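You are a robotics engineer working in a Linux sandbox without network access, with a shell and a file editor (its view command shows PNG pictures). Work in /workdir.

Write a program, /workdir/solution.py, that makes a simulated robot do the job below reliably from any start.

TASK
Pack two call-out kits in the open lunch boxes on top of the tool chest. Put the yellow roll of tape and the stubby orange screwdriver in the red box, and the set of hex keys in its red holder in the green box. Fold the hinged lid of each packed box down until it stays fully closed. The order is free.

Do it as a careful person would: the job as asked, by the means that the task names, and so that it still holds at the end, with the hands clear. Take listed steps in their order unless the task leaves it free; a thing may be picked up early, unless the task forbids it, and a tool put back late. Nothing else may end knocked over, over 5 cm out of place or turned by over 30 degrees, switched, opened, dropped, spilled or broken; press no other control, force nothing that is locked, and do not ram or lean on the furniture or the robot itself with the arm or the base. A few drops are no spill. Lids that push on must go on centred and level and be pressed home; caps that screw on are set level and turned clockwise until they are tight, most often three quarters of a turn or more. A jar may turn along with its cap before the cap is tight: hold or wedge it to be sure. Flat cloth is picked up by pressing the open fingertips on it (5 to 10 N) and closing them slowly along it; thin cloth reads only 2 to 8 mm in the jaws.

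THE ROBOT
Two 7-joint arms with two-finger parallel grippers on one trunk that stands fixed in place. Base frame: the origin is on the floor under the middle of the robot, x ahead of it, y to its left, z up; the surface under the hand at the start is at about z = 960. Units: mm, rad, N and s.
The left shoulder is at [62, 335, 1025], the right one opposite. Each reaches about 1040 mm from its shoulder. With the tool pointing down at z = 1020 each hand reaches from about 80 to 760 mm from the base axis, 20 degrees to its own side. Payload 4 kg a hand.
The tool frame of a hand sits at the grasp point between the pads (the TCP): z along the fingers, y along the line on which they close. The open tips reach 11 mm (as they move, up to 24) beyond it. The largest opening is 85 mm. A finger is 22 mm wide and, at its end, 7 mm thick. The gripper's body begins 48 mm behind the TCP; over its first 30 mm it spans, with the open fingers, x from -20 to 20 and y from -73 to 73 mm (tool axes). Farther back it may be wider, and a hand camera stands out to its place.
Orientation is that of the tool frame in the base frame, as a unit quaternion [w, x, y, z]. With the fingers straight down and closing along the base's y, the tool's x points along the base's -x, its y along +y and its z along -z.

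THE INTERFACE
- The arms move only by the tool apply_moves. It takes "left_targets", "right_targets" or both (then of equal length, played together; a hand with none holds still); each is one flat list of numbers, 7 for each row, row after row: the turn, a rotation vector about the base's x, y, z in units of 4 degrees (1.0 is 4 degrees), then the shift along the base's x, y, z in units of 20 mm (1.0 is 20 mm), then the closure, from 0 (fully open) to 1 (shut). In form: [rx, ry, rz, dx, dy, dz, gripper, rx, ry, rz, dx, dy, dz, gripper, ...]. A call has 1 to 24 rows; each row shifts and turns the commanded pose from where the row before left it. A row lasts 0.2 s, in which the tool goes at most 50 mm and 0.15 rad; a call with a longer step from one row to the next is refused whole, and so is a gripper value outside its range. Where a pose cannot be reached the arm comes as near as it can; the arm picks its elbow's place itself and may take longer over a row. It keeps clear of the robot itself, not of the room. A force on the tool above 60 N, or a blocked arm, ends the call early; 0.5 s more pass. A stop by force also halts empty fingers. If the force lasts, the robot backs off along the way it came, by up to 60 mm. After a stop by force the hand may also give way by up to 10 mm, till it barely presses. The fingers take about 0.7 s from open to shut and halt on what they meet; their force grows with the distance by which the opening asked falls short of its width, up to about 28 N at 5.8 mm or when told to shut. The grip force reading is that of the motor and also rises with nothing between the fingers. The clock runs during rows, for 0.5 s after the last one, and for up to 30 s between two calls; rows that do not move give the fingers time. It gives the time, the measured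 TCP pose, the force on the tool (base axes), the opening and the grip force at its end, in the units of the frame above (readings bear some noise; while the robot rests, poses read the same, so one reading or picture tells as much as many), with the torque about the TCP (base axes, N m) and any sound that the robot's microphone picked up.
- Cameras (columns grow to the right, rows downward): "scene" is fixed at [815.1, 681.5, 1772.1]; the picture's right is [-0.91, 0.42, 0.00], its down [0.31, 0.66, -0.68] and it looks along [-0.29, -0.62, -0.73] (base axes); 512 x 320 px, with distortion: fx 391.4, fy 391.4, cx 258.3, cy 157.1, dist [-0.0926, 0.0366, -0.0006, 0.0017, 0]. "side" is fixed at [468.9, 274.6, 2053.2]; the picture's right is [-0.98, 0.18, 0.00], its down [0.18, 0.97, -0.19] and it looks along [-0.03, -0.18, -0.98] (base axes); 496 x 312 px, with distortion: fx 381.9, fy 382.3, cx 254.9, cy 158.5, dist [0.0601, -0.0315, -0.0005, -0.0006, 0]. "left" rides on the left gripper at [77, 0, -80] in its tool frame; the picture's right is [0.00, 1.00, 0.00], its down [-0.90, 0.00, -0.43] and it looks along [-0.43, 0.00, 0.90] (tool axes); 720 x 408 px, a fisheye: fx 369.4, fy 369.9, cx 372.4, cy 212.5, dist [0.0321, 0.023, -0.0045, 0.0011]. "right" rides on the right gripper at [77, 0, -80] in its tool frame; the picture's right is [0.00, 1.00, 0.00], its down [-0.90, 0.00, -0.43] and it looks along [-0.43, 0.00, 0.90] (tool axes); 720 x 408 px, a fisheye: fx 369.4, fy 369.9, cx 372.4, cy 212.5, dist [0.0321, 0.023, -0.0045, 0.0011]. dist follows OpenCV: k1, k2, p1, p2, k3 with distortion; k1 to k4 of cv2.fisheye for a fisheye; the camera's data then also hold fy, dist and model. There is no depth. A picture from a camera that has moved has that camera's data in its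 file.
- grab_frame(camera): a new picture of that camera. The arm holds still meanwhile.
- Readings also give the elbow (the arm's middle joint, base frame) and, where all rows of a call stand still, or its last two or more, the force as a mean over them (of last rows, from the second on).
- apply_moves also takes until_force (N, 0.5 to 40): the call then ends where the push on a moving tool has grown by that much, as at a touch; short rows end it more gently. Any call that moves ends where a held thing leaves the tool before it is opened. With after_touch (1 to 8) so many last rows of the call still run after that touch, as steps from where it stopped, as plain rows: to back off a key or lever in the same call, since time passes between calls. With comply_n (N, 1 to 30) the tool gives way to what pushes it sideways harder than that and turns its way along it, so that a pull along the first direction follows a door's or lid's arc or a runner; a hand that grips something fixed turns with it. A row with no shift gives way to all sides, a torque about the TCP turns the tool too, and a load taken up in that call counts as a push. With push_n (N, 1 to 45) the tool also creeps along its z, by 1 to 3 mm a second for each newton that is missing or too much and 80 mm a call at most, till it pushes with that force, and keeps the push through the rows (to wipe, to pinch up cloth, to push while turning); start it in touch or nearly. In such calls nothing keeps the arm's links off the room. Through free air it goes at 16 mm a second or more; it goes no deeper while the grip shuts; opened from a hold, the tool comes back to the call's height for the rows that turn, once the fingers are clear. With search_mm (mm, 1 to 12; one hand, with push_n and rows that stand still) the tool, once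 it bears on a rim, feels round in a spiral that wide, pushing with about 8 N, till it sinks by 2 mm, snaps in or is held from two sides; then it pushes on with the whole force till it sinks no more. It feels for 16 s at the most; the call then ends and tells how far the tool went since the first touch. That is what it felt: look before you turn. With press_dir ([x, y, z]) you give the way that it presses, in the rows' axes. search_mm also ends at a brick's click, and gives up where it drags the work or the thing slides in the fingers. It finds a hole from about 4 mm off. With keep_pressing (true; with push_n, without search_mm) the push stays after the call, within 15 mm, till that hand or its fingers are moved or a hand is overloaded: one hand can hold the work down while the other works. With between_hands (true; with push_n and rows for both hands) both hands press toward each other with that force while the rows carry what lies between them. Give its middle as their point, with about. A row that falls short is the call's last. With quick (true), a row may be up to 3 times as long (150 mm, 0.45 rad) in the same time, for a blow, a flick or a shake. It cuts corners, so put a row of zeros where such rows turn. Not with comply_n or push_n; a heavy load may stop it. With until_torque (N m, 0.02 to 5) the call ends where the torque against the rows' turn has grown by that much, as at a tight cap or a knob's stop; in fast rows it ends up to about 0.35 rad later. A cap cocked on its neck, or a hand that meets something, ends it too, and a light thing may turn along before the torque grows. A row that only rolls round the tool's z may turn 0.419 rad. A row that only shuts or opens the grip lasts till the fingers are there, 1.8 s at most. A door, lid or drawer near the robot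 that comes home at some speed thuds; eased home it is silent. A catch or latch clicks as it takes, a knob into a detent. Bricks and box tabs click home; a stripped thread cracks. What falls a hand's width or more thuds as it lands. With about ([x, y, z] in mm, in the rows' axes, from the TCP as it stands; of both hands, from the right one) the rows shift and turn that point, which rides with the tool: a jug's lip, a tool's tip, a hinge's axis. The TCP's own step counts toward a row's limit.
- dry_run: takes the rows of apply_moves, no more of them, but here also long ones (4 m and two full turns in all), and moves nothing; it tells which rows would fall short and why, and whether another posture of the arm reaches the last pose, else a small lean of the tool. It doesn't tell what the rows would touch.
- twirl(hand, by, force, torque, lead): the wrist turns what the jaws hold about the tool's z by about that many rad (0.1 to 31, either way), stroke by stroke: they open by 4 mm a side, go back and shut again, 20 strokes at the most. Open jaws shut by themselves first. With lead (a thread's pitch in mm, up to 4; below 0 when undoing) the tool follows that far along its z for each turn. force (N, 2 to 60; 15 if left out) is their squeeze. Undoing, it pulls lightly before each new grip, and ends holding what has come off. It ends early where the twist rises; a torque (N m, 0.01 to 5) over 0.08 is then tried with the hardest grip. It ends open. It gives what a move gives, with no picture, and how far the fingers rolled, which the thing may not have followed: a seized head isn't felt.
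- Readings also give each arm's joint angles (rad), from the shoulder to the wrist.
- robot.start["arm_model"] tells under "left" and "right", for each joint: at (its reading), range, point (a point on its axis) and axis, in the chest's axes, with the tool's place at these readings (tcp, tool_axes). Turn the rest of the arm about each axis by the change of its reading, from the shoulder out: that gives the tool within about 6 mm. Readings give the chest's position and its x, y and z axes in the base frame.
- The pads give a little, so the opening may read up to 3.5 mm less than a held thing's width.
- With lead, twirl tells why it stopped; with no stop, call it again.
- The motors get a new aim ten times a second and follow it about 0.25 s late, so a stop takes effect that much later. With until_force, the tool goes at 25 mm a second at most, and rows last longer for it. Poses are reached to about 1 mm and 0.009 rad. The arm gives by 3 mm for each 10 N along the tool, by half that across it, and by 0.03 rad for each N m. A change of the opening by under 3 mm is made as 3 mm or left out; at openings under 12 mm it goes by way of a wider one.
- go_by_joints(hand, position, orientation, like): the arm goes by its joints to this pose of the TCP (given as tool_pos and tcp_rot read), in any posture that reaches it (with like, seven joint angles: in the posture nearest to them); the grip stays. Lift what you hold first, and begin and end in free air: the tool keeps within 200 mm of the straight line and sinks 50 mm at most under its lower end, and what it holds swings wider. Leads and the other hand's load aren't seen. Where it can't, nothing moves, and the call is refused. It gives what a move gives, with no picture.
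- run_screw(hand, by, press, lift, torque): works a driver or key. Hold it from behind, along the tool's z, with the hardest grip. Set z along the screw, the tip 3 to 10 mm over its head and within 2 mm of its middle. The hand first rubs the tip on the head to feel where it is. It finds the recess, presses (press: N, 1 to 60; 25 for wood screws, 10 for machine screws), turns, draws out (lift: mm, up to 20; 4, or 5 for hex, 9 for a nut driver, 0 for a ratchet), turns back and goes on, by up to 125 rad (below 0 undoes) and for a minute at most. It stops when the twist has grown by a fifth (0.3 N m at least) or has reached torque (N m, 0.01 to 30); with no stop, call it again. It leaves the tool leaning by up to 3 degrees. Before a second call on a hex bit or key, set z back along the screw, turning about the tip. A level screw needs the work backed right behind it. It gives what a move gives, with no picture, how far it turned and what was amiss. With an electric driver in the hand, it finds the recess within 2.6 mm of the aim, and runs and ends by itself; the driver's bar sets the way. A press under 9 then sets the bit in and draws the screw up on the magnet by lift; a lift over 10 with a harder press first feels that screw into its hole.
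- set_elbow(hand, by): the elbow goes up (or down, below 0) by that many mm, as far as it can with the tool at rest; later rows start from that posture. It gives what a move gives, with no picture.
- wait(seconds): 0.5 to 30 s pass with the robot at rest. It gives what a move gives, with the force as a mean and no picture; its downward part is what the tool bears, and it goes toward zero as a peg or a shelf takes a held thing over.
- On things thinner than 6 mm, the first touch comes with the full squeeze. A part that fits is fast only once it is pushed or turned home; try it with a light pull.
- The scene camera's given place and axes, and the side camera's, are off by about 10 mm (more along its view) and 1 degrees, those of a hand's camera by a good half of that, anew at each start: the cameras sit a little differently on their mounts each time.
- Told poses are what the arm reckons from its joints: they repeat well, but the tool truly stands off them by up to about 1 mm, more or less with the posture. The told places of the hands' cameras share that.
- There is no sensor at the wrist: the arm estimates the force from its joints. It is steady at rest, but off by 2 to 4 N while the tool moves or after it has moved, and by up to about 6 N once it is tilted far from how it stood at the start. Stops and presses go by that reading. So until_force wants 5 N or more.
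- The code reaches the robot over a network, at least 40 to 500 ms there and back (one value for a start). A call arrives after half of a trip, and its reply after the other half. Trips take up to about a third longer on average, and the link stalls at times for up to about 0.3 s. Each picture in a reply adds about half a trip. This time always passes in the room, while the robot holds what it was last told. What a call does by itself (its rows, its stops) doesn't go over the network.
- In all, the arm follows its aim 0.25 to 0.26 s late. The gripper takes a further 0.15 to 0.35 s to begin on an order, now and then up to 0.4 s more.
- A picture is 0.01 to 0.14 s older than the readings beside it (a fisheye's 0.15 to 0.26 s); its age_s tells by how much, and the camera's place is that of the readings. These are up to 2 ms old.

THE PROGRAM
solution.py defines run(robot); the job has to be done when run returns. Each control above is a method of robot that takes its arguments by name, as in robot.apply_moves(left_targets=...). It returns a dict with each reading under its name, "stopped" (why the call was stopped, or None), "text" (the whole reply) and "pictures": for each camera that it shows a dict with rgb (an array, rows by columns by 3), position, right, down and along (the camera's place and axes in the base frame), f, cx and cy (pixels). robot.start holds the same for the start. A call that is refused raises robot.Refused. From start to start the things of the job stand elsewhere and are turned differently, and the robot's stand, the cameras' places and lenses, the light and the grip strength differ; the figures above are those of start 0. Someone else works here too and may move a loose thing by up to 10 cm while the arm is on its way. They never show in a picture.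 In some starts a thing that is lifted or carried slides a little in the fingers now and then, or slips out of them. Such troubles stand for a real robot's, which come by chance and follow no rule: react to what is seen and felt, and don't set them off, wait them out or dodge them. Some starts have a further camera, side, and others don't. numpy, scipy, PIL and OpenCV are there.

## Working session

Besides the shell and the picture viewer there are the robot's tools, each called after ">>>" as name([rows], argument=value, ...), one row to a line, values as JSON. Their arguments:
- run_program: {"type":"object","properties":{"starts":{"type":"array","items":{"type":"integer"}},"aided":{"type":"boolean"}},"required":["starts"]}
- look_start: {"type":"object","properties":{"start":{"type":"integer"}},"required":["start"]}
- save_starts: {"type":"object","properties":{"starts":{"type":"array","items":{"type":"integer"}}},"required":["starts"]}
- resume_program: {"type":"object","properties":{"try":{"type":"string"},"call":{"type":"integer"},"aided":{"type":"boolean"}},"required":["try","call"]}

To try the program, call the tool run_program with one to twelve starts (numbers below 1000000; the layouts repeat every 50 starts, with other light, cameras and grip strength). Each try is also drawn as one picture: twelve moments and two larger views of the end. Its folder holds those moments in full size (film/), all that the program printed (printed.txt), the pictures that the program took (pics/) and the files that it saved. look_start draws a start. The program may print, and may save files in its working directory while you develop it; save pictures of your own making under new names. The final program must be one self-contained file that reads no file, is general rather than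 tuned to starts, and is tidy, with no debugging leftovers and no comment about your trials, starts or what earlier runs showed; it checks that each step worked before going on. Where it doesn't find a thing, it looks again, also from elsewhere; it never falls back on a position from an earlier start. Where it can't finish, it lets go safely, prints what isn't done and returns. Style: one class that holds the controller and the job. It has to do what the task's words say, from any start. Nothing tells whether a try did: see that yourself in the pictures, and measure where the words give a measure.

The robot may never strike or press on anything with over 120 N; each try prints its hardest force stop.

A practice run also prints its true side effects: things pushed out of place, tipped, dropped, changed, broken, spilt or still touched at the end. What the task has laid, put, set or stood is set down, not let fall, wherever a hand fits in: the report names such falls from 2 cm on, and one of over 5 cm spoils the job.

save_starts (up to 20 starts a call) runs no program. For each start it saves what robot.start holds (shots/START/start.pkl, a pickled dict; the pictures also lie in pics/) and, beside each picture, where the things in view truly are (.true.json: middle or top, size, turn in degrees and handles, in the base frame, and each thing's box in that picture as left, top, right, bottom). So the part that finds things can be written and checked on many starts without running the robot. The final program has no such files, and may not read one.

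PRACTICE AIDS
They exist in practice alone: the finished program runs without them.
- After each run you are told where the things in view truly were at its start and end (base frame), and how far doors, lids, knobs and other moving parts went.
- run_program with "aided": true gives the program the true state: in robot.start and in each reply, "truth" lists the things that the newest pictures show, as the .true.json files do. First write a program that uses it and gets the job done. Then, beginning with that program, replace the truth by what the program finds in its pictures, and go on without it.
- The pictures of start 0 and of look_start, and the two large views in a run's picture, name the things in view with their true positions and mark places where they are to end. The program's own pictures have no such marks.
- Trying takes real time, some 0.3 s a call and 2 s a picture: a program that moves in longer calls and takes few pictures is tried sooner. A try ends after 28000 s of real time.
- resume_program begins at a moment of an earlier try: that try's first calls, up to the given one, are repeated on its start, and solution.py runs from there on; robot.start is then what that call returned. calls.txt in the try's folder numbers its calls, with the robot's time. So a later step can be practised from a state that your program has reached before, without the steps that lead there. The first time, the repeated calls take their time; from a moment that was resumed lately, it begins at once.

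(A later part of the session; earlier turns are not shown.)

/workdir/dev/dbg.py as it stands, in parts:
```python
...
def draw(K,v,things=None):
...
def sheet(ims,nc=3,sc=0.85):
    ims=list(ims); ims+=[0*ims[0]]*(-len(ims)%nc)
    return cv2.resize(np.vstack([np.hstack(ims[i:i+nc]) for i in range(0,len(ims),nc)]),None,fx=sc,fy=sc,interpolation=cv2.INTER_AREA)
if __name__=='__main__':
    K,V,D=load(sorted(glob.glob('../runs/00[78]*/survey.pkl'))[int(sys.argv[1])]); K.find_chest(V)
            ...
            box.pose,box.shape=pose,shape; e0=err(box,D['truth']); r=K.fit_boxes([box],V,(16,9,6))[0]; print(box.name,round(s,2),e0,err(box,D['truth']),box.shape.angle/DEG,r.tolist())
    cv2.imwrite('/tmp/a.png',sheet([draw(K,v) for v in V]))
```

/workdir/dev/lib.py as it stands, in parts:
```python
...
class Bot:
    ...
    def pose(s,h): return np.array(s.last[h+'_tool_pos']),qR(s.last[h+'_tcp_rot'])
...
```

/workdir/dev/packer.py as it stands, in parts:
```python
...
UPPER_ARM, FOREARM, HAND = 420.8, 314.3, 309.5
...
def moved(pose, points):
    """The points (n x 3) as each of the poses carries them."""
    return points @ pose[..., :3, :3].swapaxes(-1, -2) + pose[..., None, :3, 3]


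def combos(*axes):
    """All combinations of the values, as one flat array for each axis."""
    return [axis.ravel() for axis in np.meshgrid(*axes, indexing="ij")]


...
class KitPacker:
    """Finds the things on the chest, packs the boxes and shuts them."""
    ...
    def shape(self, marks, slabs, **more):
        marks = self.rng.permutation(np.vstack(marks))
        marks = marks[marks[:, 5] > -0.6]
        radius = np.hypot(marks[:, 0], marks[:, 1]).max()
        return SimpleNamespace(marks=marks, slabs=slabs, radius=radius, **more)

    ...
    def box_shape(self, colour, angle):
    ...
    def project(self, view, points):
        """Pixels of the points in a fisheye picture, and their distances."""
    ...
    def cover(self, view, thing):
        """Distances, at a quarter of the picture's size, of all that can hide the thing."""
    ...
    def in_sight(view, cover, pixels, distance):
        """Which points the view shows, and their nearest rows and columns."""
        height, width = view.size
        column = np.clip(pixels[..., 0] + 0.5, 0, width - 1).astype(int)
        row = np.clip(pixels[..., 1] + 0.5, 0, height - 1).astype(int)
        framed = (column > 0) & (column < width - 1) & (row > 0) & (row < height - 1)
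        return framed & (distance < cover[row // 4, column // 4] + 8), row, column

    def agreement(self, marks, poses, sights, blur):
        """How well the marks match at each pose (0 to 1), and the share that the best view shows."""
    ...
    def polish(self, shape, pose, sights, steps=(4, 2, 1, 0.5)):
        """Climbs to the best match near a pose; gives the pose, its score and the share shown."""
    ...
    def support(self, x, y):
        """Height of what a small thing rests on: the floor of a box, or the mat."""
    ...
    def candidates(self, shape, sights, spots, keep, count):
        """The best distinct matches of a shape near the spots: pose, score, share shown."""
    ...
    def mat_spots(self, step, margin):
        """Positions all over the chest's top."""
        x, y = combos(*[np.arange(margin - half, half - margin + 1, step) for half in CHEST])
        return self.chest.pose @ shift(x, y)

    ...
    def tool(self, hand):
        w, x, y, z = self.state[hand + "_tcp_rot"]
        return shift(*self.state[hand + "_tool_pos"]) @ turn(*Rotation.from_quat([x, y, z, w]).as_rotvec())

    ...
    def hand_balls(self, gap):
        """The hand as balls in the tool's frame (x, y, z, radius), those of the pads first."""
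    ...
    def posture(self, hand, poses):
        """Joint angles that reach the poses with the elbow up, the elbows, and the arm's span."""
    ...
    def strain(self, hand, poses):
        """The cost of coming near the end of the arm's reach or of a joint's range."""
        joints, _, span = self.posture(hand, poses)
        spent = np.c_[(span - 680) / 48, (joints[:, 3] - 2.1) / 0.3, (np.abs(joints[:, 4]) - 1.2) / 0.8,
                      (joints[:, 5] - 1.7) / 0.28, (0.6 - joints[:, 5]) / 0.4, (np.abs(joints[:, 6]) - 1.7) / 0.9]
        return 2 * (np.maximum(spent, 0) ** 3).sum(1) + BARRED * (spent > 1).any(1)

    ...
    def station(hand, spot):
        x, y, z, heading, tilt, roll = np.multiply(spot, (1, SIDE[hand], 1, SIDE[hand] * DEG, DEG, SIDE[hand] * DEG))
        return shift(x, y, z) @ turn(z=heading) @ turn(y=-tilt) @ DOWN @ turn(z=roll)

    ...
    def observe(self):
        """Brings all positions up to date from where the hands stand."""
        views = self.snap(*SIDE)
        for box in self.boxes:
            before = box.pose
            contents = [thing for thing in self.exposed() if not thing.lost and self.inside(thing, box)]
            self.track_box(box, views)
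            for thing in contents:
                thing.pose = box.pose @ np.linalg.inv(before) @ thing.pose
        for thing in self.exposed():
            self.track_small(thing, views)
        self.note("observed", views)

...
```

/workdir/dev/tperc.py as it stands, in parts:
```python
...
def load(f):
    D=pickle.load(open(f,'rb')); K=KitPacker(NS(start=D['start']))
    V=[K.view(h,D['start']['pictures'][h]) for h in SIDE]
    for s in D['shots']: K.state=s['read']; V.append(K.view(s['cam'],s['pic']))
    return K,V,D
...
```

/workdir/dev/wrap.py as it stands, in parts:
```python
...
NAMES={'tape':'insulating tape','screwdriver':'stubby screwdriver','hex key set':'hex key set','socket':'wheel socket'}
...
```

View /workdir/runs/009_start1/film.png

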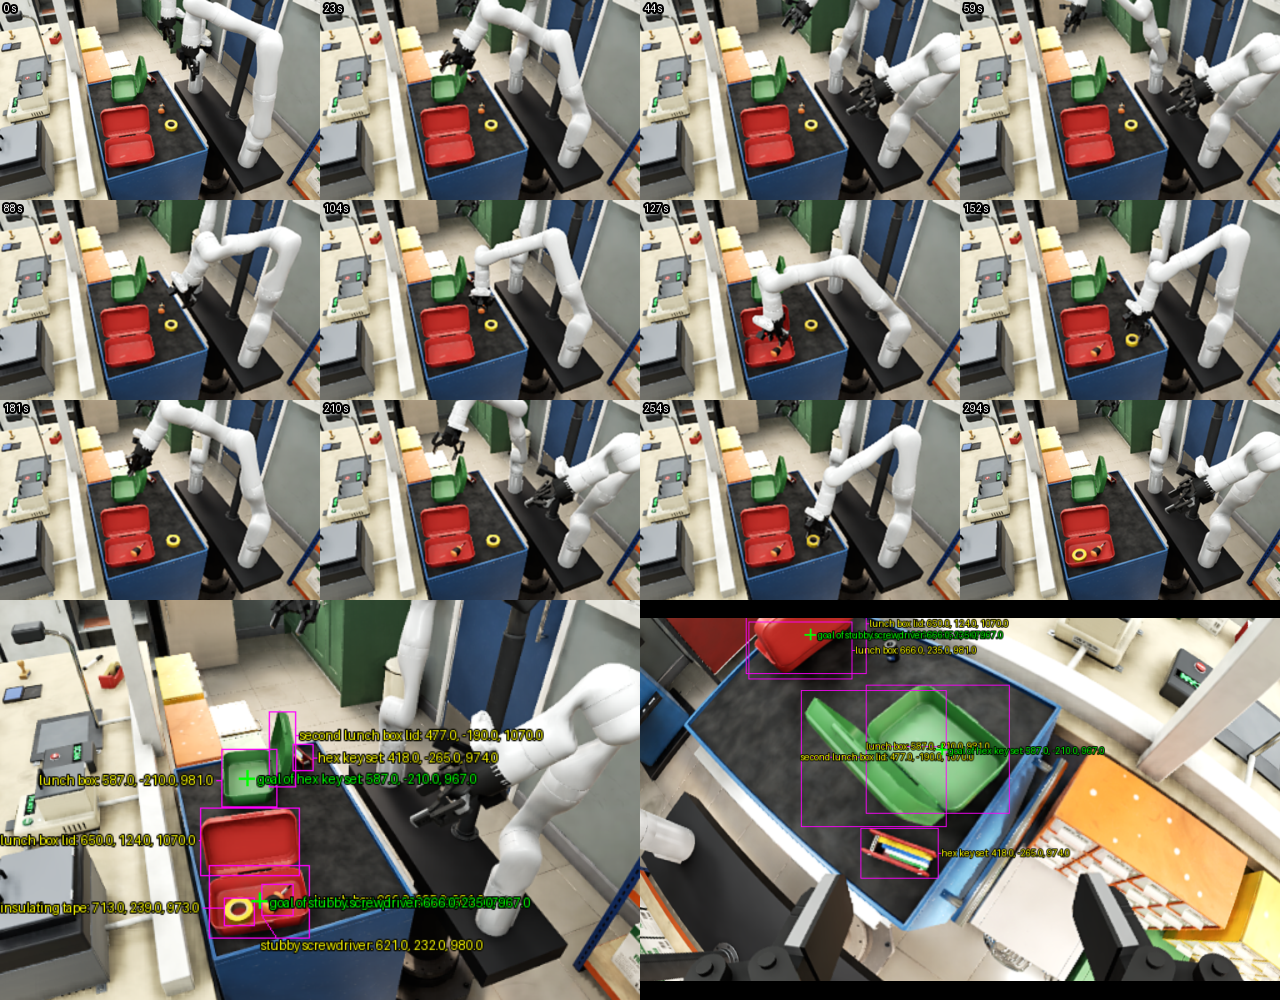

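```bash
cd /workdir/dev; cat > rp.py <<'EOF'
import sys,glob,pickle,time,numpy as np,cv2
from types import SimpleNamespace as NS
from packer import *
from wrap import fmt,NAMES
from dbg import draw,sheet
np.set_printoptions(precision=1,suppress=True,linewidth=200)
class Rec:
    def __init__(s,run):
        s.D=pickle.load(open(glob.glob(f'/workdir/runs/{run}*/rec.pkl')[0],'rb')); s.K=KitPacker(NS(start=s.D['start']))
        s.K.note=lambda *a:print('     ',*map(fmt,a)) if a[0]!='observed' else 0
        s.pics={n:(cam,dict(pic,rgb=cv2.imdecode(png,1)),state,truth) for n,cam,pic,png,state,truth in s.D['store']}
    def view(s,n):
        cam,pic,state,truth=s.pics[n]; s.K.state=state; v=s.K.view(cam,pic); v.truth=truth; v.n=n; return v
    def model(s,n):
        m=[m for m in s.D['models'] if m[0]<=n][-1]; K=s.K; K.mount=dict(m[2])
        for t in K.things+[K.chest]:
            t.pose,a,t.lost=m[1][t.name][:3]
            if len(m[1][t.name])>3: t.shape=t.shapes[m[1][t.name][3]]
            if a is not None: t.shape=K.box_shape(t.colour,a); t.shut=a<0.1
        return K
if __name__=='__main__':
    R=Rec(sys.argv[1]); ns=list(map(int,sys.argv[2:])); print(list(R.pics))
    ims=[]
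    for n in ns:
        K=R.model(min([m[0] for m in R.D['models'] if m[0]>=n] or [9999])); im=draw(K,R.view(n)); cv2.putText(im,str(n),(5,20),0,0.7,(0,255,255),2); ims.append(im)
    cv2.imwrite('/tmp/a.png',sheet(ims,2,1.0) if len(ims)<=6 else sheet(ims,3,0.75))
EOF
sed -n '117,124p;165,176p' ../runs/009_start1/log.txt | cut -c1-420; python3 rp.py 009 52 82 86 111 119 126
python3 - <<'EOF'
from rp import *
R=Rec('009')
for n in R.pics:
    cam,pic,st,_=R.pics[n]; K=R.K; K.state=st
    T=K.tool(cam); j,f,sp=K.posture(cam,T[None]); el=T[:3,3]-HAND*T[:3,2]-FOREARM*f[0]
    print(n,cam,'elbow err',np.array(st[cam+'_elbow'])-el,np.round(st[cam+'_joint angles'],2).tolist(),np.round(j[0],2).tolist()) if n<60 or cam=='left' else 0
EOF
```

```text
 73   157s      mv left [457.4 232.3 984.8] off [0.6 0.7 0.1] F [0.9 1.9 1. ] gap 85.10 q3 -2.33 dq 2.53
 74   159s      mv left [457.4 231.4 984.2] off [ 0.  -0.9 -0.6] F [0.4 1.  0.4] gap 61.20 q3 -2.33 dq 2.53
 74   159s  gripped tape 61.20
 75   159s    !! apply_moves stopped: stopped in row 7 (left hand): the held thing left the tool; the commanded pose is now the measured one ['stopped in row 7 (left hand): the held thing left the tool; the commanded pose is now the measured one']
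 75   161s      mv left [ 456.8  231.9 1033.8] off [ -0.6   0.5 -20.4] F [0.6 0.7 0. ] gap 50.20 q3 -2.29 dq 2.45
 75   161s    route left 2 23 26.30 23
 76   166s      mv left [ 705.7  223.5 1057. ] off [ 0.6  0.4 -0.7] F [ 0.2  1.3 -0.4] gap 0.00 q3 -2.44 dq 2.92
 76   166s SETBACK RuntimeError('the tape slipped out of the fingers')
108   244s    err red b[-1.7  0.4 -0.2] green[-1.  -0.2 -0.4] tape[-0.2  1.6  0. ] screw[-205.9 -465.1  -47.6] hex k[-1.1 -0.2  0.5] socke[-1.   0.3  0. ]
109   247s      mv left [ 454.5  235.4 1019.3] off [-0.7 -1.2 -0.4] F [1.  0.1 1.2] gap 85.10 q3 -2.57 dq 2.73
112   248s    track red box 40 28 [664.8 237.8 960. ] 107.13
112   248s    search red box 0.67 88.33
112   248s    track green box 121 121 [ 586.  -210.4  960. ] 104.90
112   248s    track tape 1.00 1.00 [458.8 238.6 960. ]
112   248s    track screwdriver 0.64 0.58 [ 417.9 -228.5  960. ]
112   248s    track hex key set 0.92 1.00 [ 417.2 -266.1  960. ]
112   248s    track socket 0.85 0.02 [713.    1.3 960. ]
112   248s    err red b[-1.1  0.9 -0.5] green[-1.  -0.4 -0.3] tape[-0.2  1.6  0. ] screw[-205.9 -465.1  -47.6] hex k[-0.8 -1.1  0.5] socke[-1.   0.3  0. ]
113   252s      mv left [455.3 236.3 984.7] off [ 0.1 -0.3  0. ] F [1.9 0.7 0.6] gap 85.10 q3 -2.54 dq 2.72
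114   254s      mv left [455.3 236.3 985. ] off [0.  0.  0.3] F [2.2 0.8 0.5] gap 61.90 q3 -2.54 dq 2.72
[6, 9, 13, 19, 22, 26, 33, 34, 37, 38, 45, 46, 52, 53, 57, 58, 61, 62, 67, 68, 71, 72, 80, 83, 87, 93, 96, 100, 107, 108, 111, 112, 119, 120, 126, 127]
6 left elbow err [ -71.1 -151.3  -27.2] [-0.99, -0.36, -1.01, 1.19, -0.29, 1.34, -0.09] [0.82, -0.08, -0.0, 1.21, 0.5, 1.4, -0.66]
9 left elbow err [-21.7 -95.3 -22.1] [-2.25, -0.48, -2.08, 0.76, -0.58, 1.57, 1.32] [0.51, 0.36, 0.0, 0.78, 0.08, 1.48, 0.99]
13 left elbow err [  44.5 -104.4  -30. ] [-2.71, -0.48, -1.85, 0.74, -0.91, 1.79, -0.36] [-0.04, 0.31, 0.0, 0.78, -0.14, 1.58, -0.71]
19 right elbow err [-72.  156.  -29.4] [-1.0, -0.37, -1.01, 1.19, -0.3, 1.34, -0.08] [0.83, -0.08, -0.0, 1.21, 0.51, 1.4, -0.67]
22 right elbow err [-21.7  95.3 -21.2] [-2.25, -0.48, -2.08, 0.75, -0.59, 1.57, 1.32] [0.5, 0.37, 0.0, 0.77, 0.07, 1.49, 0.99]
26 right elbow err [ 44.  105.1 -30.5] [-2.7, -0.48, -1.84, 0.74, -0.9, 1.79, -0.36] [-0.03, 0.31, 0.0, 0.77, -0.13, 1.59, -0.7]
33 left elbow err [-48.6 -74.3 -13.7] [-2.11, -0.5, -2.46, 1.25, -0.31, 1.49, -1.51] [0.7, 0.44, 0.0, 1.26, -0.0, 1.44, -1.82]
34 right elbow err [-65.9 -83.4 -10.7] [-2.51, 0.27, -2.05, 1.31, -0.45, 1.56, 1.02] [-0.88, -0.11, -0.0, 1.34, -0.81, 1.76, 1.27]
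37 left elbow err [-50.6 -78.3 -14.8] [-2.1, -0.52, -2.46, 1.34, -0.32, 1.4, -1.53] [0.7, 0.45, 0.0, 1.35, -0.0, 1.34, -1.85]
38 right elbow err [-65.9 -83.4 -10.7] [-2.51, 0.27, -2.05, 1.31, -0.45, 1.56, 1.02] [-0.88, -0.11, -0.0, 1.34, -0.81, 1.76, 1.27]
45 left elbow err [ -0.  -85.3 -23.2] [-2.77, -0.75, -2.42, 0.81, -0.48, 1.7, -0.5] [0.15, 0.68, 0.0, 0.84, -0.0, 1.62, -0.79]
46 right elbow err [-65.9 -83.7 -10.9] [-2.51, 0.27, -2.05, 1.31, -0.45, 1.56, 1.02] [-0.88, -0.11, -0.0, 1.34, -0.81, 1.76, 1.27]
52 left elbow err [ -0.3 -86.6 -23.7] [-2.76, -0.75, -2.39, 0.81, -0.48, 1.7, -0.51] [0.16, 0.68, 0.0, 0.84, 0.01, 1.62, -0.81]
53 right elbow err [-65.9 -83.7 -10.9] [-2.51, 0.27, -2.05, 1.31, -0.45, 1.56, 1.02] [-0.88, -0.11, -0.0, 1.34, -0.81, 1.76, 1.27]
57 left elbow err [-32.9 -44.9  -3.4] [-1.86, -0.15, -2.38, 1.77, 0.17, 1.02, -0.87] [0.7, 0.1, 0.0, 1.79, 0.33, 1.07, -1.09]
58 right elbow err [-67.1 -83.5 -11. ] [-2.51, 0.27, -2.05, 1.31, -0.45, 1.56, 1.02] [-0.88, -0.11, -0.0, 1.34, -0.81, 1.76, 1.27]
61 left elbow err [-37.8 -52.9  -4.9] [-1.86, -0.19, -2.36, 1.85, 0.14, 0.91, -0.86] [0.7, 0.13, 0.0, 1.87, 0.35, 0.96, -1.13]
67 left elbow err [-17.  -43.3  -2.1] [-2.06, -0.1, -2.32, 1.82, 0.13, 0.97, -0.59] [0.42, 0.06, 0.0, 1.84, 0.26, 1.0, -0.79]
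71 left elbow err [-18.9 -53.5  -3.4] [-2.06, -0.14, -2.3, 1.91, 0.09, 0.84, -0.57] [0.42, 0.08, 0.0, 1.93, 0.28, 0.88, -0.84]
80 left elbow err [ 7.8  7.8 -0.7] [-1.4, 0.09, -2.27, 1.18, 0.59, 1.42, -0.68] [0.83, -0.07, -0.0, 1.2, 0.5, 1.41, -0.67]
83 left elbow err [-22.2 -74.2 -13.3] [-2.32, -0.43, -2.32, 0.77, -0.42, 1.52, 1.25] [0.51, 0.36, 0.0, 0.78, 0.08, 1.47, 0.99]
87 left elbow err [ 30.5 -90.5 -20.9] [-2.75, -0.43, -2.04, 0.74, -0.76, 1.74, -0.4] [-0.03, 0.31, 0.0, 0.77, -0.14, 1.58, -0.7]
107 left elbow err [-16.8 -38.6  -1.9] [-2.27, -0.12, -2.6, 1.78, 0.23, 1.04, -0.95] [0.47, 0.09, 0.0, 1.8, 0.33, 1.08, -1.12]
111 left elbow err [-19.  -43.9  -2.5] [-2.26, -0.15, -2.57, 1.87, 0.22, 0.92, -0.96] [0.47, 0.12, 0.0, 1.88, 0.35, 0.97, -1.17]
119 left elbow err [ 11.  -70.9 -20.7] [-3.0, -0.84, -2.47, 0.68, -0.84, 1.68, 1.42] [-0.01, 0.78, 0.0, 0.72, -0.33, 1.52, 1.21]
126 left elbow err [ 13.9 -78.7 -25.6] [-2.97, -0.85, -2.38, 0.68, -0.9, 1.7, 1.43] [-0.01, 0.78, 0.0, 0.72, -0.33, 1.52, 1.2]Traceback (most recent call last):
  File "/workdir/dev/rp.py", line 25, in <module>
    K=R.model(min([m[0] for m in R.D['models'] if m[0]>=n] or [9999])); im=draw(K,R.view(n)); cv2.putText(im,str(n),(5,20),0,0.7,(0,255,255),2); ims.append(im)
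                                                                                  ~~~~~~^^^
  File "/workdir/dev/rp.py", line 13, in view
    cam,pic,state,truth=s.pics[n]; s.K.state=state; v=s.K.view(cam,pic); v.truth=truth; v.n=n; return v
                        ~~~~~~^^^
KeyError: 82
```

View /tmp/a.png

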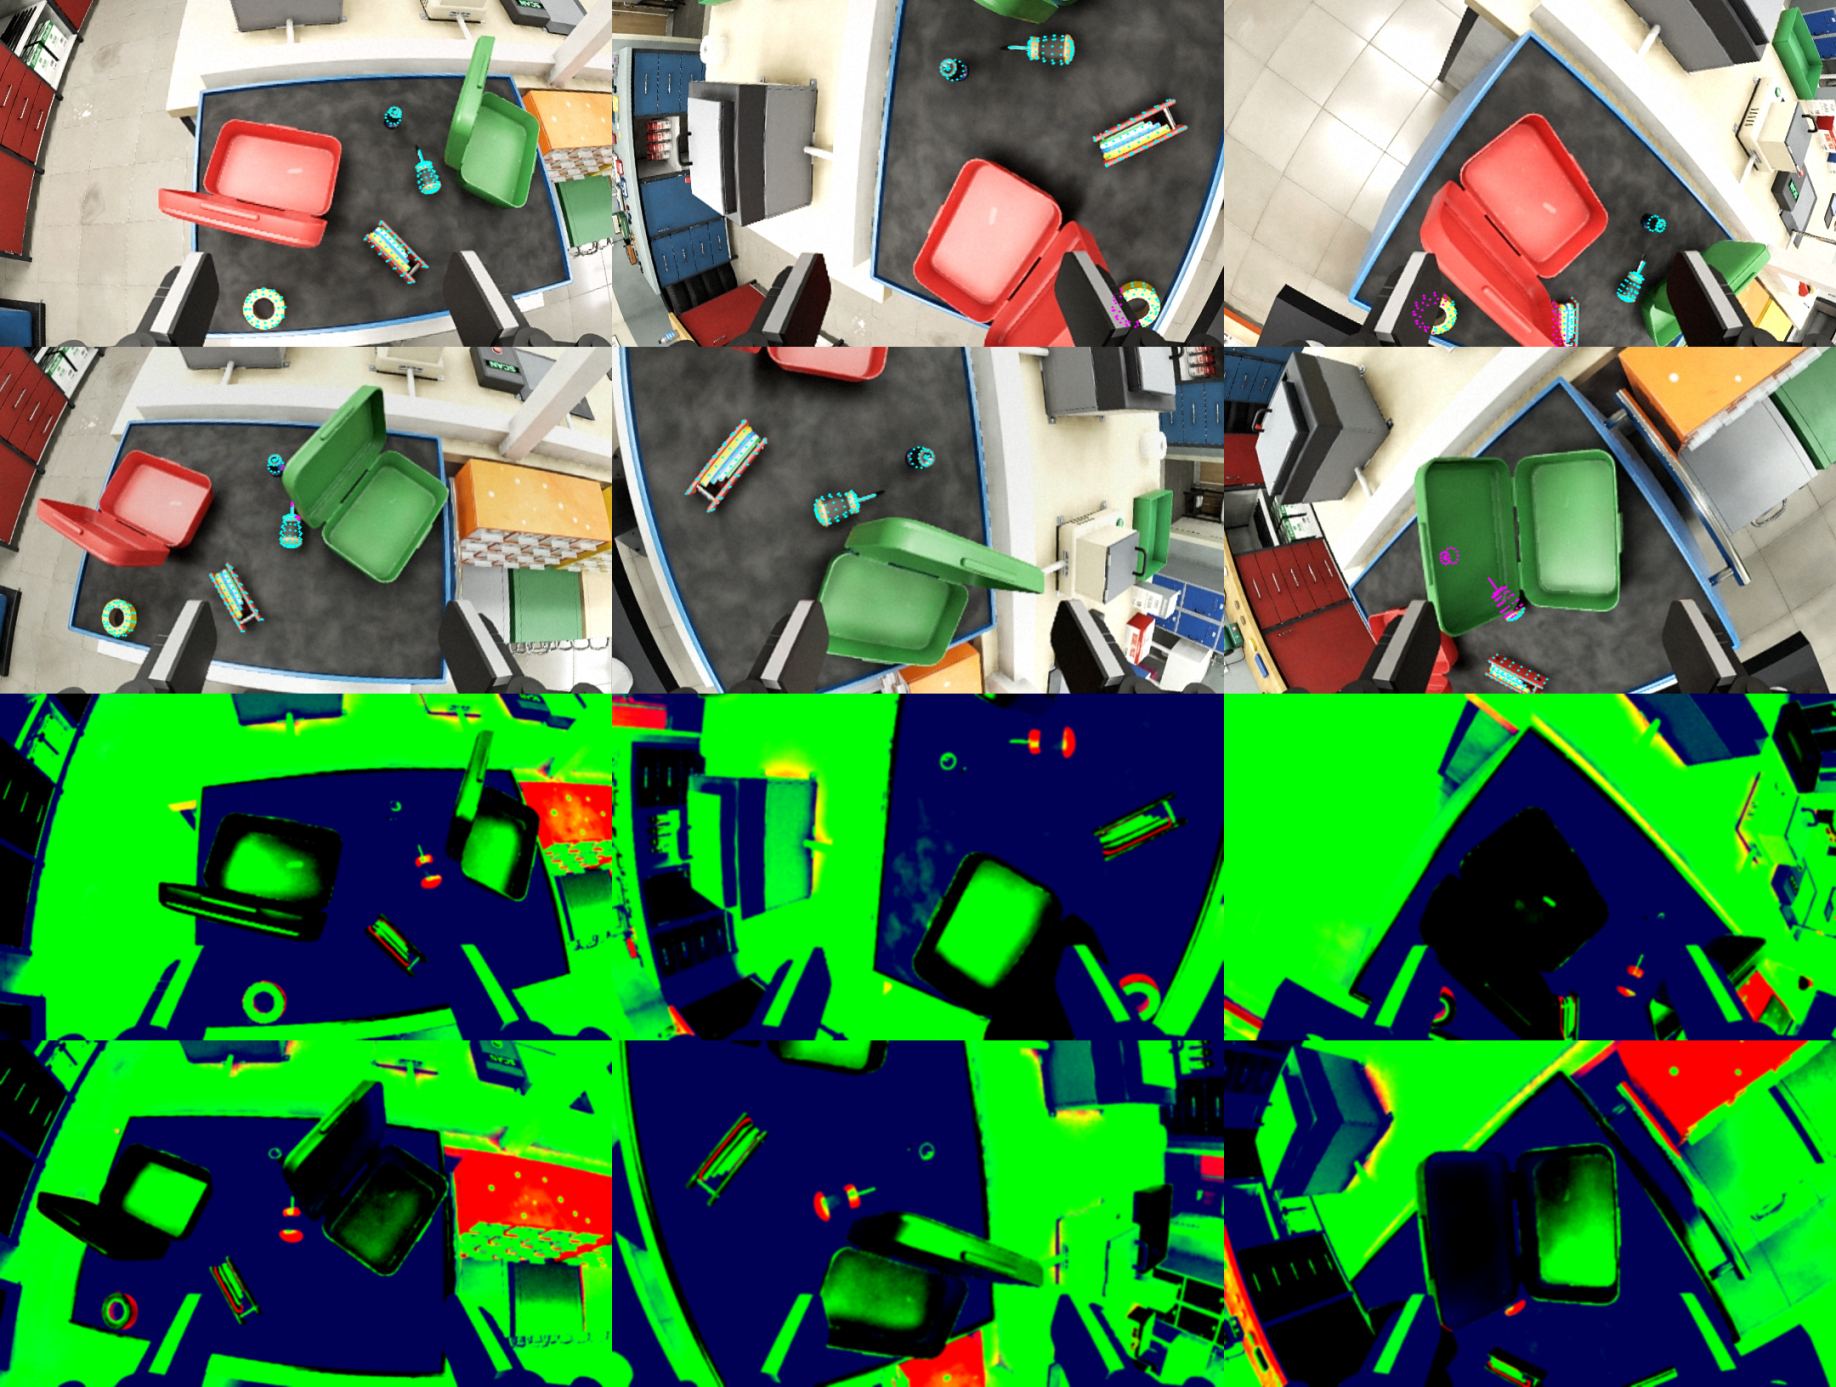

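```bash
cd /workdir/dev; python3 rp.py 009 52 83 87 111 119 126; grep "track screw" ../runs/009_start1/log.txt; python3 -c "
import pickle;s=pickle.load(open('/workdir/shots/0/start.pkl','rb'));print(s['arm_model']['left']['range'])"
```

```text
[6, 9, 13, 19, 22, 26, 33, 34, 37, 38, 45, 46, 52, 53, 57, 58, 61, 62, 67, 68, 71, 72, 80, 83, 87, 93, 96, 100, 107, 108, 111, 112, 119, 120, 126, 127]
 34    94s    track screwdriver 0.89 1.00 [428.2   0.7 960. ]
 38    98s    track screwdriver 0.86 1.00 [428.    0.2 960. ]
 53   128s    track screwdriver 0.81 1.00 [619.5 232.  963. ]
 58   137s    track screwdriver 0.22 0.00 [619.5 232.  963. ]
 62   141s    track screwdriver 0.22 0.00 [619.5 232.  963. ]
 68   149s    track screwdriver 0.46 0.14 [622.1 235.3 963. ]
 72   154s    track screwdriver 0.45 0.08 [613.4 226.9 963. ]
108   244s    track screwdriver 0.64 0.56 [ 418.1 -230.5  960. ]
112   248s    track screwdriver 0.64 0.58 [ 417.9 -228.5  960. ]
120   266s    track screwdriver 0.66 0.62 [ 418.5 -228.1  960. ]
127   279s    track screwdriver 0.65 0.56 [ 417.4 -228.9  960. ]
[[-3.05433, 3.05433], [-2.19911, 2.19911], [-3.05433, 3.05433], [0.03491, 2.53073], [-3.05433, 3.05433], [-2.04204, 2.04204], [-3.05433, 3.05433]]
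```

View /tmp/a.png

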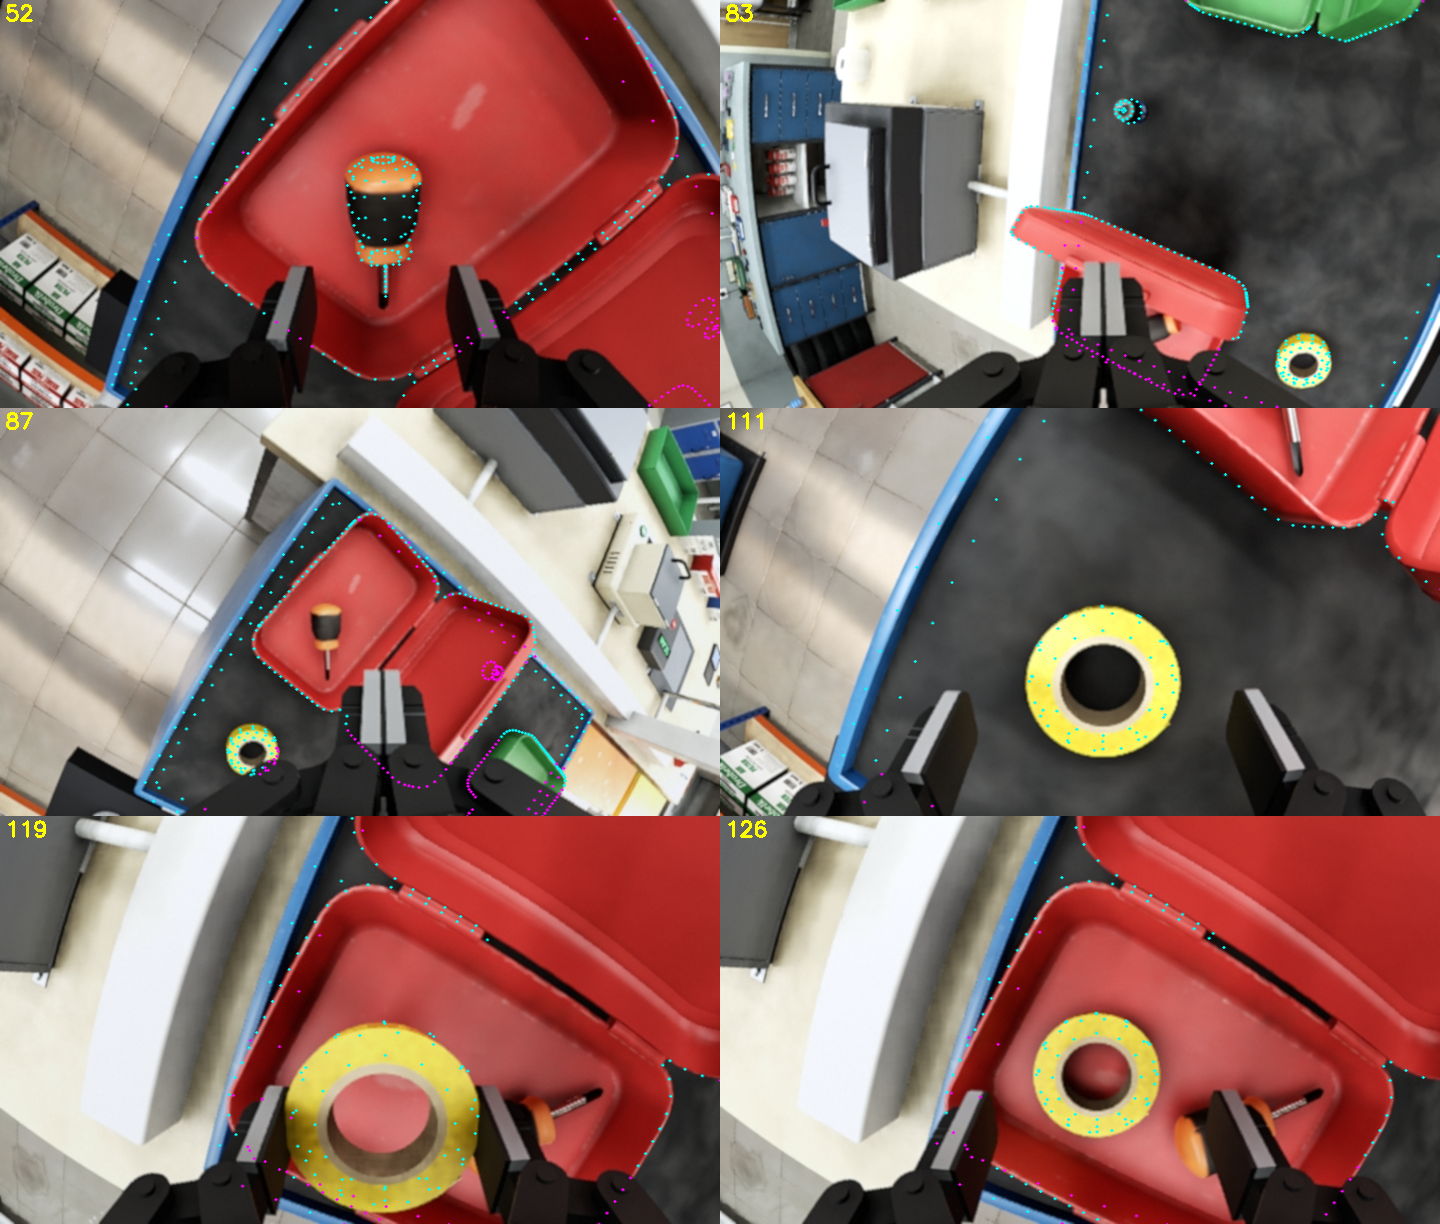

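```bash
cd /workdir/dev; cat > t1.py <<'EOF'
from rp import *
R=Rec('009'); K=R.model(72); V=[R.view(n) for n in (80,83,87,93,96,100)]
d=K.items[1]; S=[(v,K.cover(v,d)) for v in V]
print(K.polish(d.shape,d.pose,S)[1:], [np.round(K.polish(d.shape,d.pose,[s])[1:],2).tolist() for s in S])
spots=K.mat_spots(8,12); spots[:,2,3]=K.support(spots[:,0,3],spots[:,1,3])
for p,s,sh in K.candidates(d.shape,S,spots,150,8): print(p[:3,3],round(s,2),round(sh,2))
m=d.shape.marks
for blur in ('coarse','fine'):
  for c in (ORANGE,DULL,STEEL):
    for w in (1,0):
        mm=m[(m[:,6]==c)&(m[:,7]==w)]
        if len(mm): print(blur,c,w,K.agreement(mm,d.pose[None],S,blur)[0].round(2).tolist(),end='; ')
  print()
ims=[]
for v in (V[0],V[2]):
    c=K.project(v,d.pose[:3,3][None])[0][0].astype(int); sl=(slice(max(c[1]-70,0),max(c[1]-70,0)+140),slice(c[0]-70,c[0]+70))
    ims+= [v.picture['rgb'][sl][:,:,::-1]]+[cv2.cvtColor(v.maps['fine'][k][sl],cv2.COLOR_GRAY2BGR) for k in (ORANGE,DULL,STEEL)]
cv2.imwrite('/tmp/a.png',cv2.resize(sheet(ims,4,1),None,fx=2,fy=2))
EOF
OMP_NUM_THREADS=1 python3 t1.py
```

```text
(np.float64(0.8220578311520466), np.float64(0.9999999803151598)) [[0.79, 0.96], [0.37, 0.05], [0.84, 1.0], [0.24, 0.01], [0.22, 0.0], [0.22, 0.0]]
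[ 415.5 -230.6  960. ] 0.69 0.61
[ 426.7 -278.6  960. ] 0.67 0.3
[ 426.3 -269.9  960. ] 0.65 0.27
[ 427.1 -256.   960. ] 0.61 0.34
[ 429.9 -275.1  960. ] 0.6 0.21
[ 472.7 -264.4  960. ] 0.53 0.31
coarse 1 1 [0.51]; coarse 6 1 [0.65]; coarse 5 1 [0.25]; coarse 5 0 [0.95]; 
fine 1 1 [0.74]; fine 6 1 [0.84]; fine 5 1 [0.61]; fine 5 0 [0.99]; 
```

View /tmp/a.png

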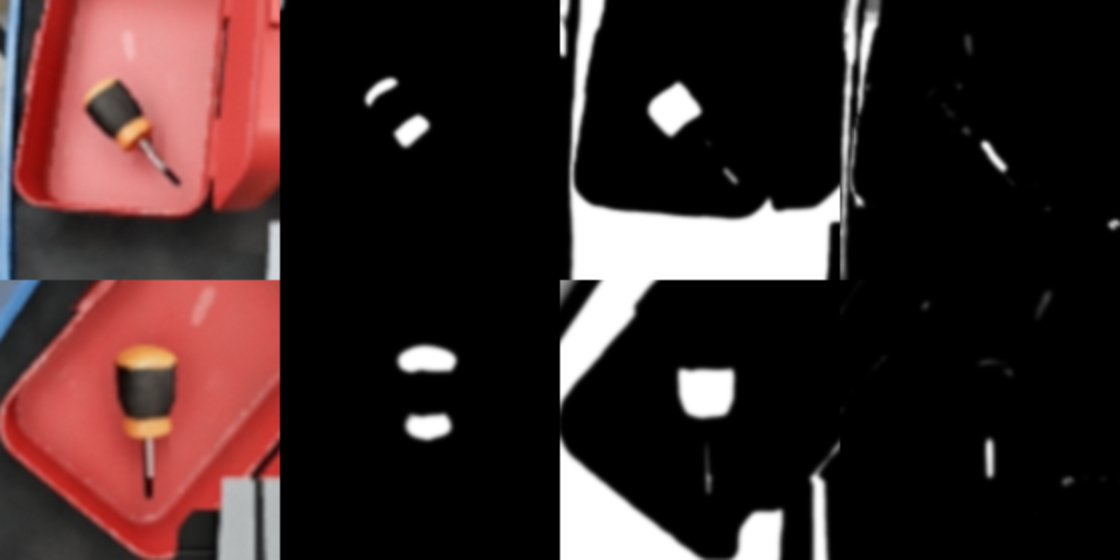

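```bash
cd /workdir/dev; cat > t2.py <<'EOF'
from rp import *
R=Rec('009'); K=R.model(30); v=R.view(6); T0=K.tool('left'); M=np.linalg.inv(T0)@v.camera
x,y=combos(np.arange(400,861,30.),np.arange(-330,331,30.)); P=np.c_[x,y,0*x+985]
balls=K.hand_balls(85)
v.camera=M; v.robot=balls; 
things=K.things; K.things=[]; cov=K.cover(v,None); 
def cover(T):
    px,d=K.project(v,moved(np.linalg.inv(T),P)); vis=K.in_sight(v,cov,px,d)[0]; return vis,d
def show(s):
    T=K.station('left',s); vis,d=cover(T); j,_,sp=K.posture('left',T[None]); return f'{s} cover {vis.mean():.2f} near {(vis&(d<620)).mean():.2f} strain {K.strain("left",T[None])[0]:.2f} q {np.round(j[0],2).tolist()} span {sp[0]:.0f}'
for s in (PARK,)+LOOKOUTS+MORE_LOOKOUTS: print(show(s))
for name,xs,ys,zs in (('park',range(440,641,40),(400,),(1290,1320)),('look',range(440,621,30),(130,),(1290,1320,1350))):
    res=[]
    S=np.transpose(combos(xs,ys,zs,range(-80,11,10),range(15,61,5),range(-60,61,15))); Ts=np.array([K.station('left',s) for s in S])
    ok=(K.strain('left',Ts)<0.15)&(K.posture('left',Ts)[0][:,1]>0.2)
    for s,T in zip(S[ok],Ts[ok]): res.append((cover(T)[0].mean(),tuple(s.tolist())))
    for c,s in sorted(res)[::-1][:8]: print(name,show(s))
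EOF
OMP_NUM_THREADS=1 python3 t2.py
```

```text
(400, 400, 1330, -35, 45, 0) cover 0.87 near 0.36 strain 0.02 q [-0.88, -0.11, -0.0, 1.34, -0.8, 1.76, 1.27] span 580
(450, 130, 1360, -5, 45, 0) cover 0.95 near 0.65 strain 0.00 q [0.83, -0.08, -0.0, 1.21, 0.51, 1.4, -0.67] span 608
(590, 70, 1280, -20, 30, 65) cover 0.63 near 0.63 strain 0.00 q [0.51, 0.37, 0.0, 0.78, 0.08, 1.48, 0.99] span 681
(610, 310, 1300, -15, 28, -55) cover 0.75 near 0.55 strain 0.00 q [-0.03, 0.31, 0.0, 0.77, -0.14, 1.59, -0.7] span 683
(430, 220, 1240, -15, 15, 0) cover 0.39 near 0.39 strain 0.00 q [0.31, 0.01, 0.0, 1.26, 0.01, 1.61, -0.05] span 598
(680, 170, 1260, -15, 40, -100) cover 0.58 near 0.52 strain 0.00 q [0.26, 0.33, 0.0, 1.01, -0.0, 1.11, -1.74] span 645
(660, 330, 1260, 0, 35, 100) cover 0.13 near 0.13 strain 0.00 q [0.01, 0.28, 0.0, 1.02, 0.01, 1.23, 1.73] span 644
park (560, 400, 1290, -60, 50, -30) cover 1.00 near 0.50 strain 0.09 q [-0.62, 0.39, 0.0, 0.94, -0.9, 1.8, 0.92] span 657
park (560, 400, 1290, -60, 50, -45) cover 1.00 near 0.50 strain 0.09 q [-0.62, 0.39, 0.0, 0.94, -0.9, 1.8, 0.66] span 657
park (520, 400, 1320, -50, 50, -30) cover 1.00 near 0.44 strain 0.00 q [-0.68, 0.21, 0.0, 1.09, -0.89, 1.73, 0.83] span 631
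park (520, 400, 1320, -50, 45, -30) cover 1.00 near 0.46 strain 0.02 q [-0.63, 0.23, 0.0, 1.0, -0.8, 1.76, 0.76] span 647
park (520, 400, 1320, -50, 45, -45) cover 1.00 near 0.44 strain 0.02 q [-0.63, 0.23, 0.0, 1.0, -0.8, 1.76, 0.5] span 647
park (520, 400, 1320, -50, 40, -45) cover 1.00 near 0.45 strain 0.12 q [-0.58, 0.26, 0.0, 0.91, -0.72, 1.81, 0.43] span 663
park (520, 400, 1290, -50, 45, -30) cover 1.00 near 0.50 strain 0.00 q [-0.63, 0.21, 0.0, 1.13, -0.79, 1.69, 0.84] span 623
park (520, 400, 1290, -60, 55, -15) cover 1.00 near 0.49 strain 0.09 q [-0.71, 0.3, 0.0, 1.14, -0.97, 1.8, 1.31] span 622
look (530, 130, 1350, -10, 30, 0) cover 0.98 near 0.82 strain 0.06 q [0.51, 0.26, 0.0, 0.67, 0.17, 1.71, -0.27] span 695
look (530, 130, 1350, -50, 35, -45) cover 0.97 near 0.79 strain 0.00 q [0.19, 0.23, 0.0, 0.78, -0.37, 1.63, -0.22] span 681
look (530, 130, 1320, -10, 30, 0) cover 0.97 near 0.87 strain 0.00 q [0.51, 0.21, 0.0, 0.86, 0.17, 1.57, -0.3] span 669
look (530, 130, 1350, -20, 30, -15) cover 0.97 near 0.80 strain 0.03 q [0.44, 0.24, 0.0, 0.7, 0.05, 1.68, -0.34] span 692
look (560, 130, 1350, -20, 35, -45) cover 0.96 near 0.76 strain 0.00 q [0.41, 0.23, 0.0, 0.78, 0.04, 1.53, -0.84] span 682
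look (530, 130, 1350, 0, 35, 15) cover 0.96 near 0.84 strain 0.00 q [0.62, 0.21, 0.0, 0.8, 0.34, 1.61, -0.25] span 679
look (500, 130, 1350, 0, 30, 0) cover 0.96 near 0.79 strain 0.02 q [0.63, 0.22, 0.0, 0.73, 0.3, 1.75, -0.51] span 688
look (530, 130, 1350, -30, 30, -30) cover 0.96 near 0.79 strain 0.03 q [0.37, 0.25, 0.0, 0.69, -0.08, 1.68, -0.39] span 692
```

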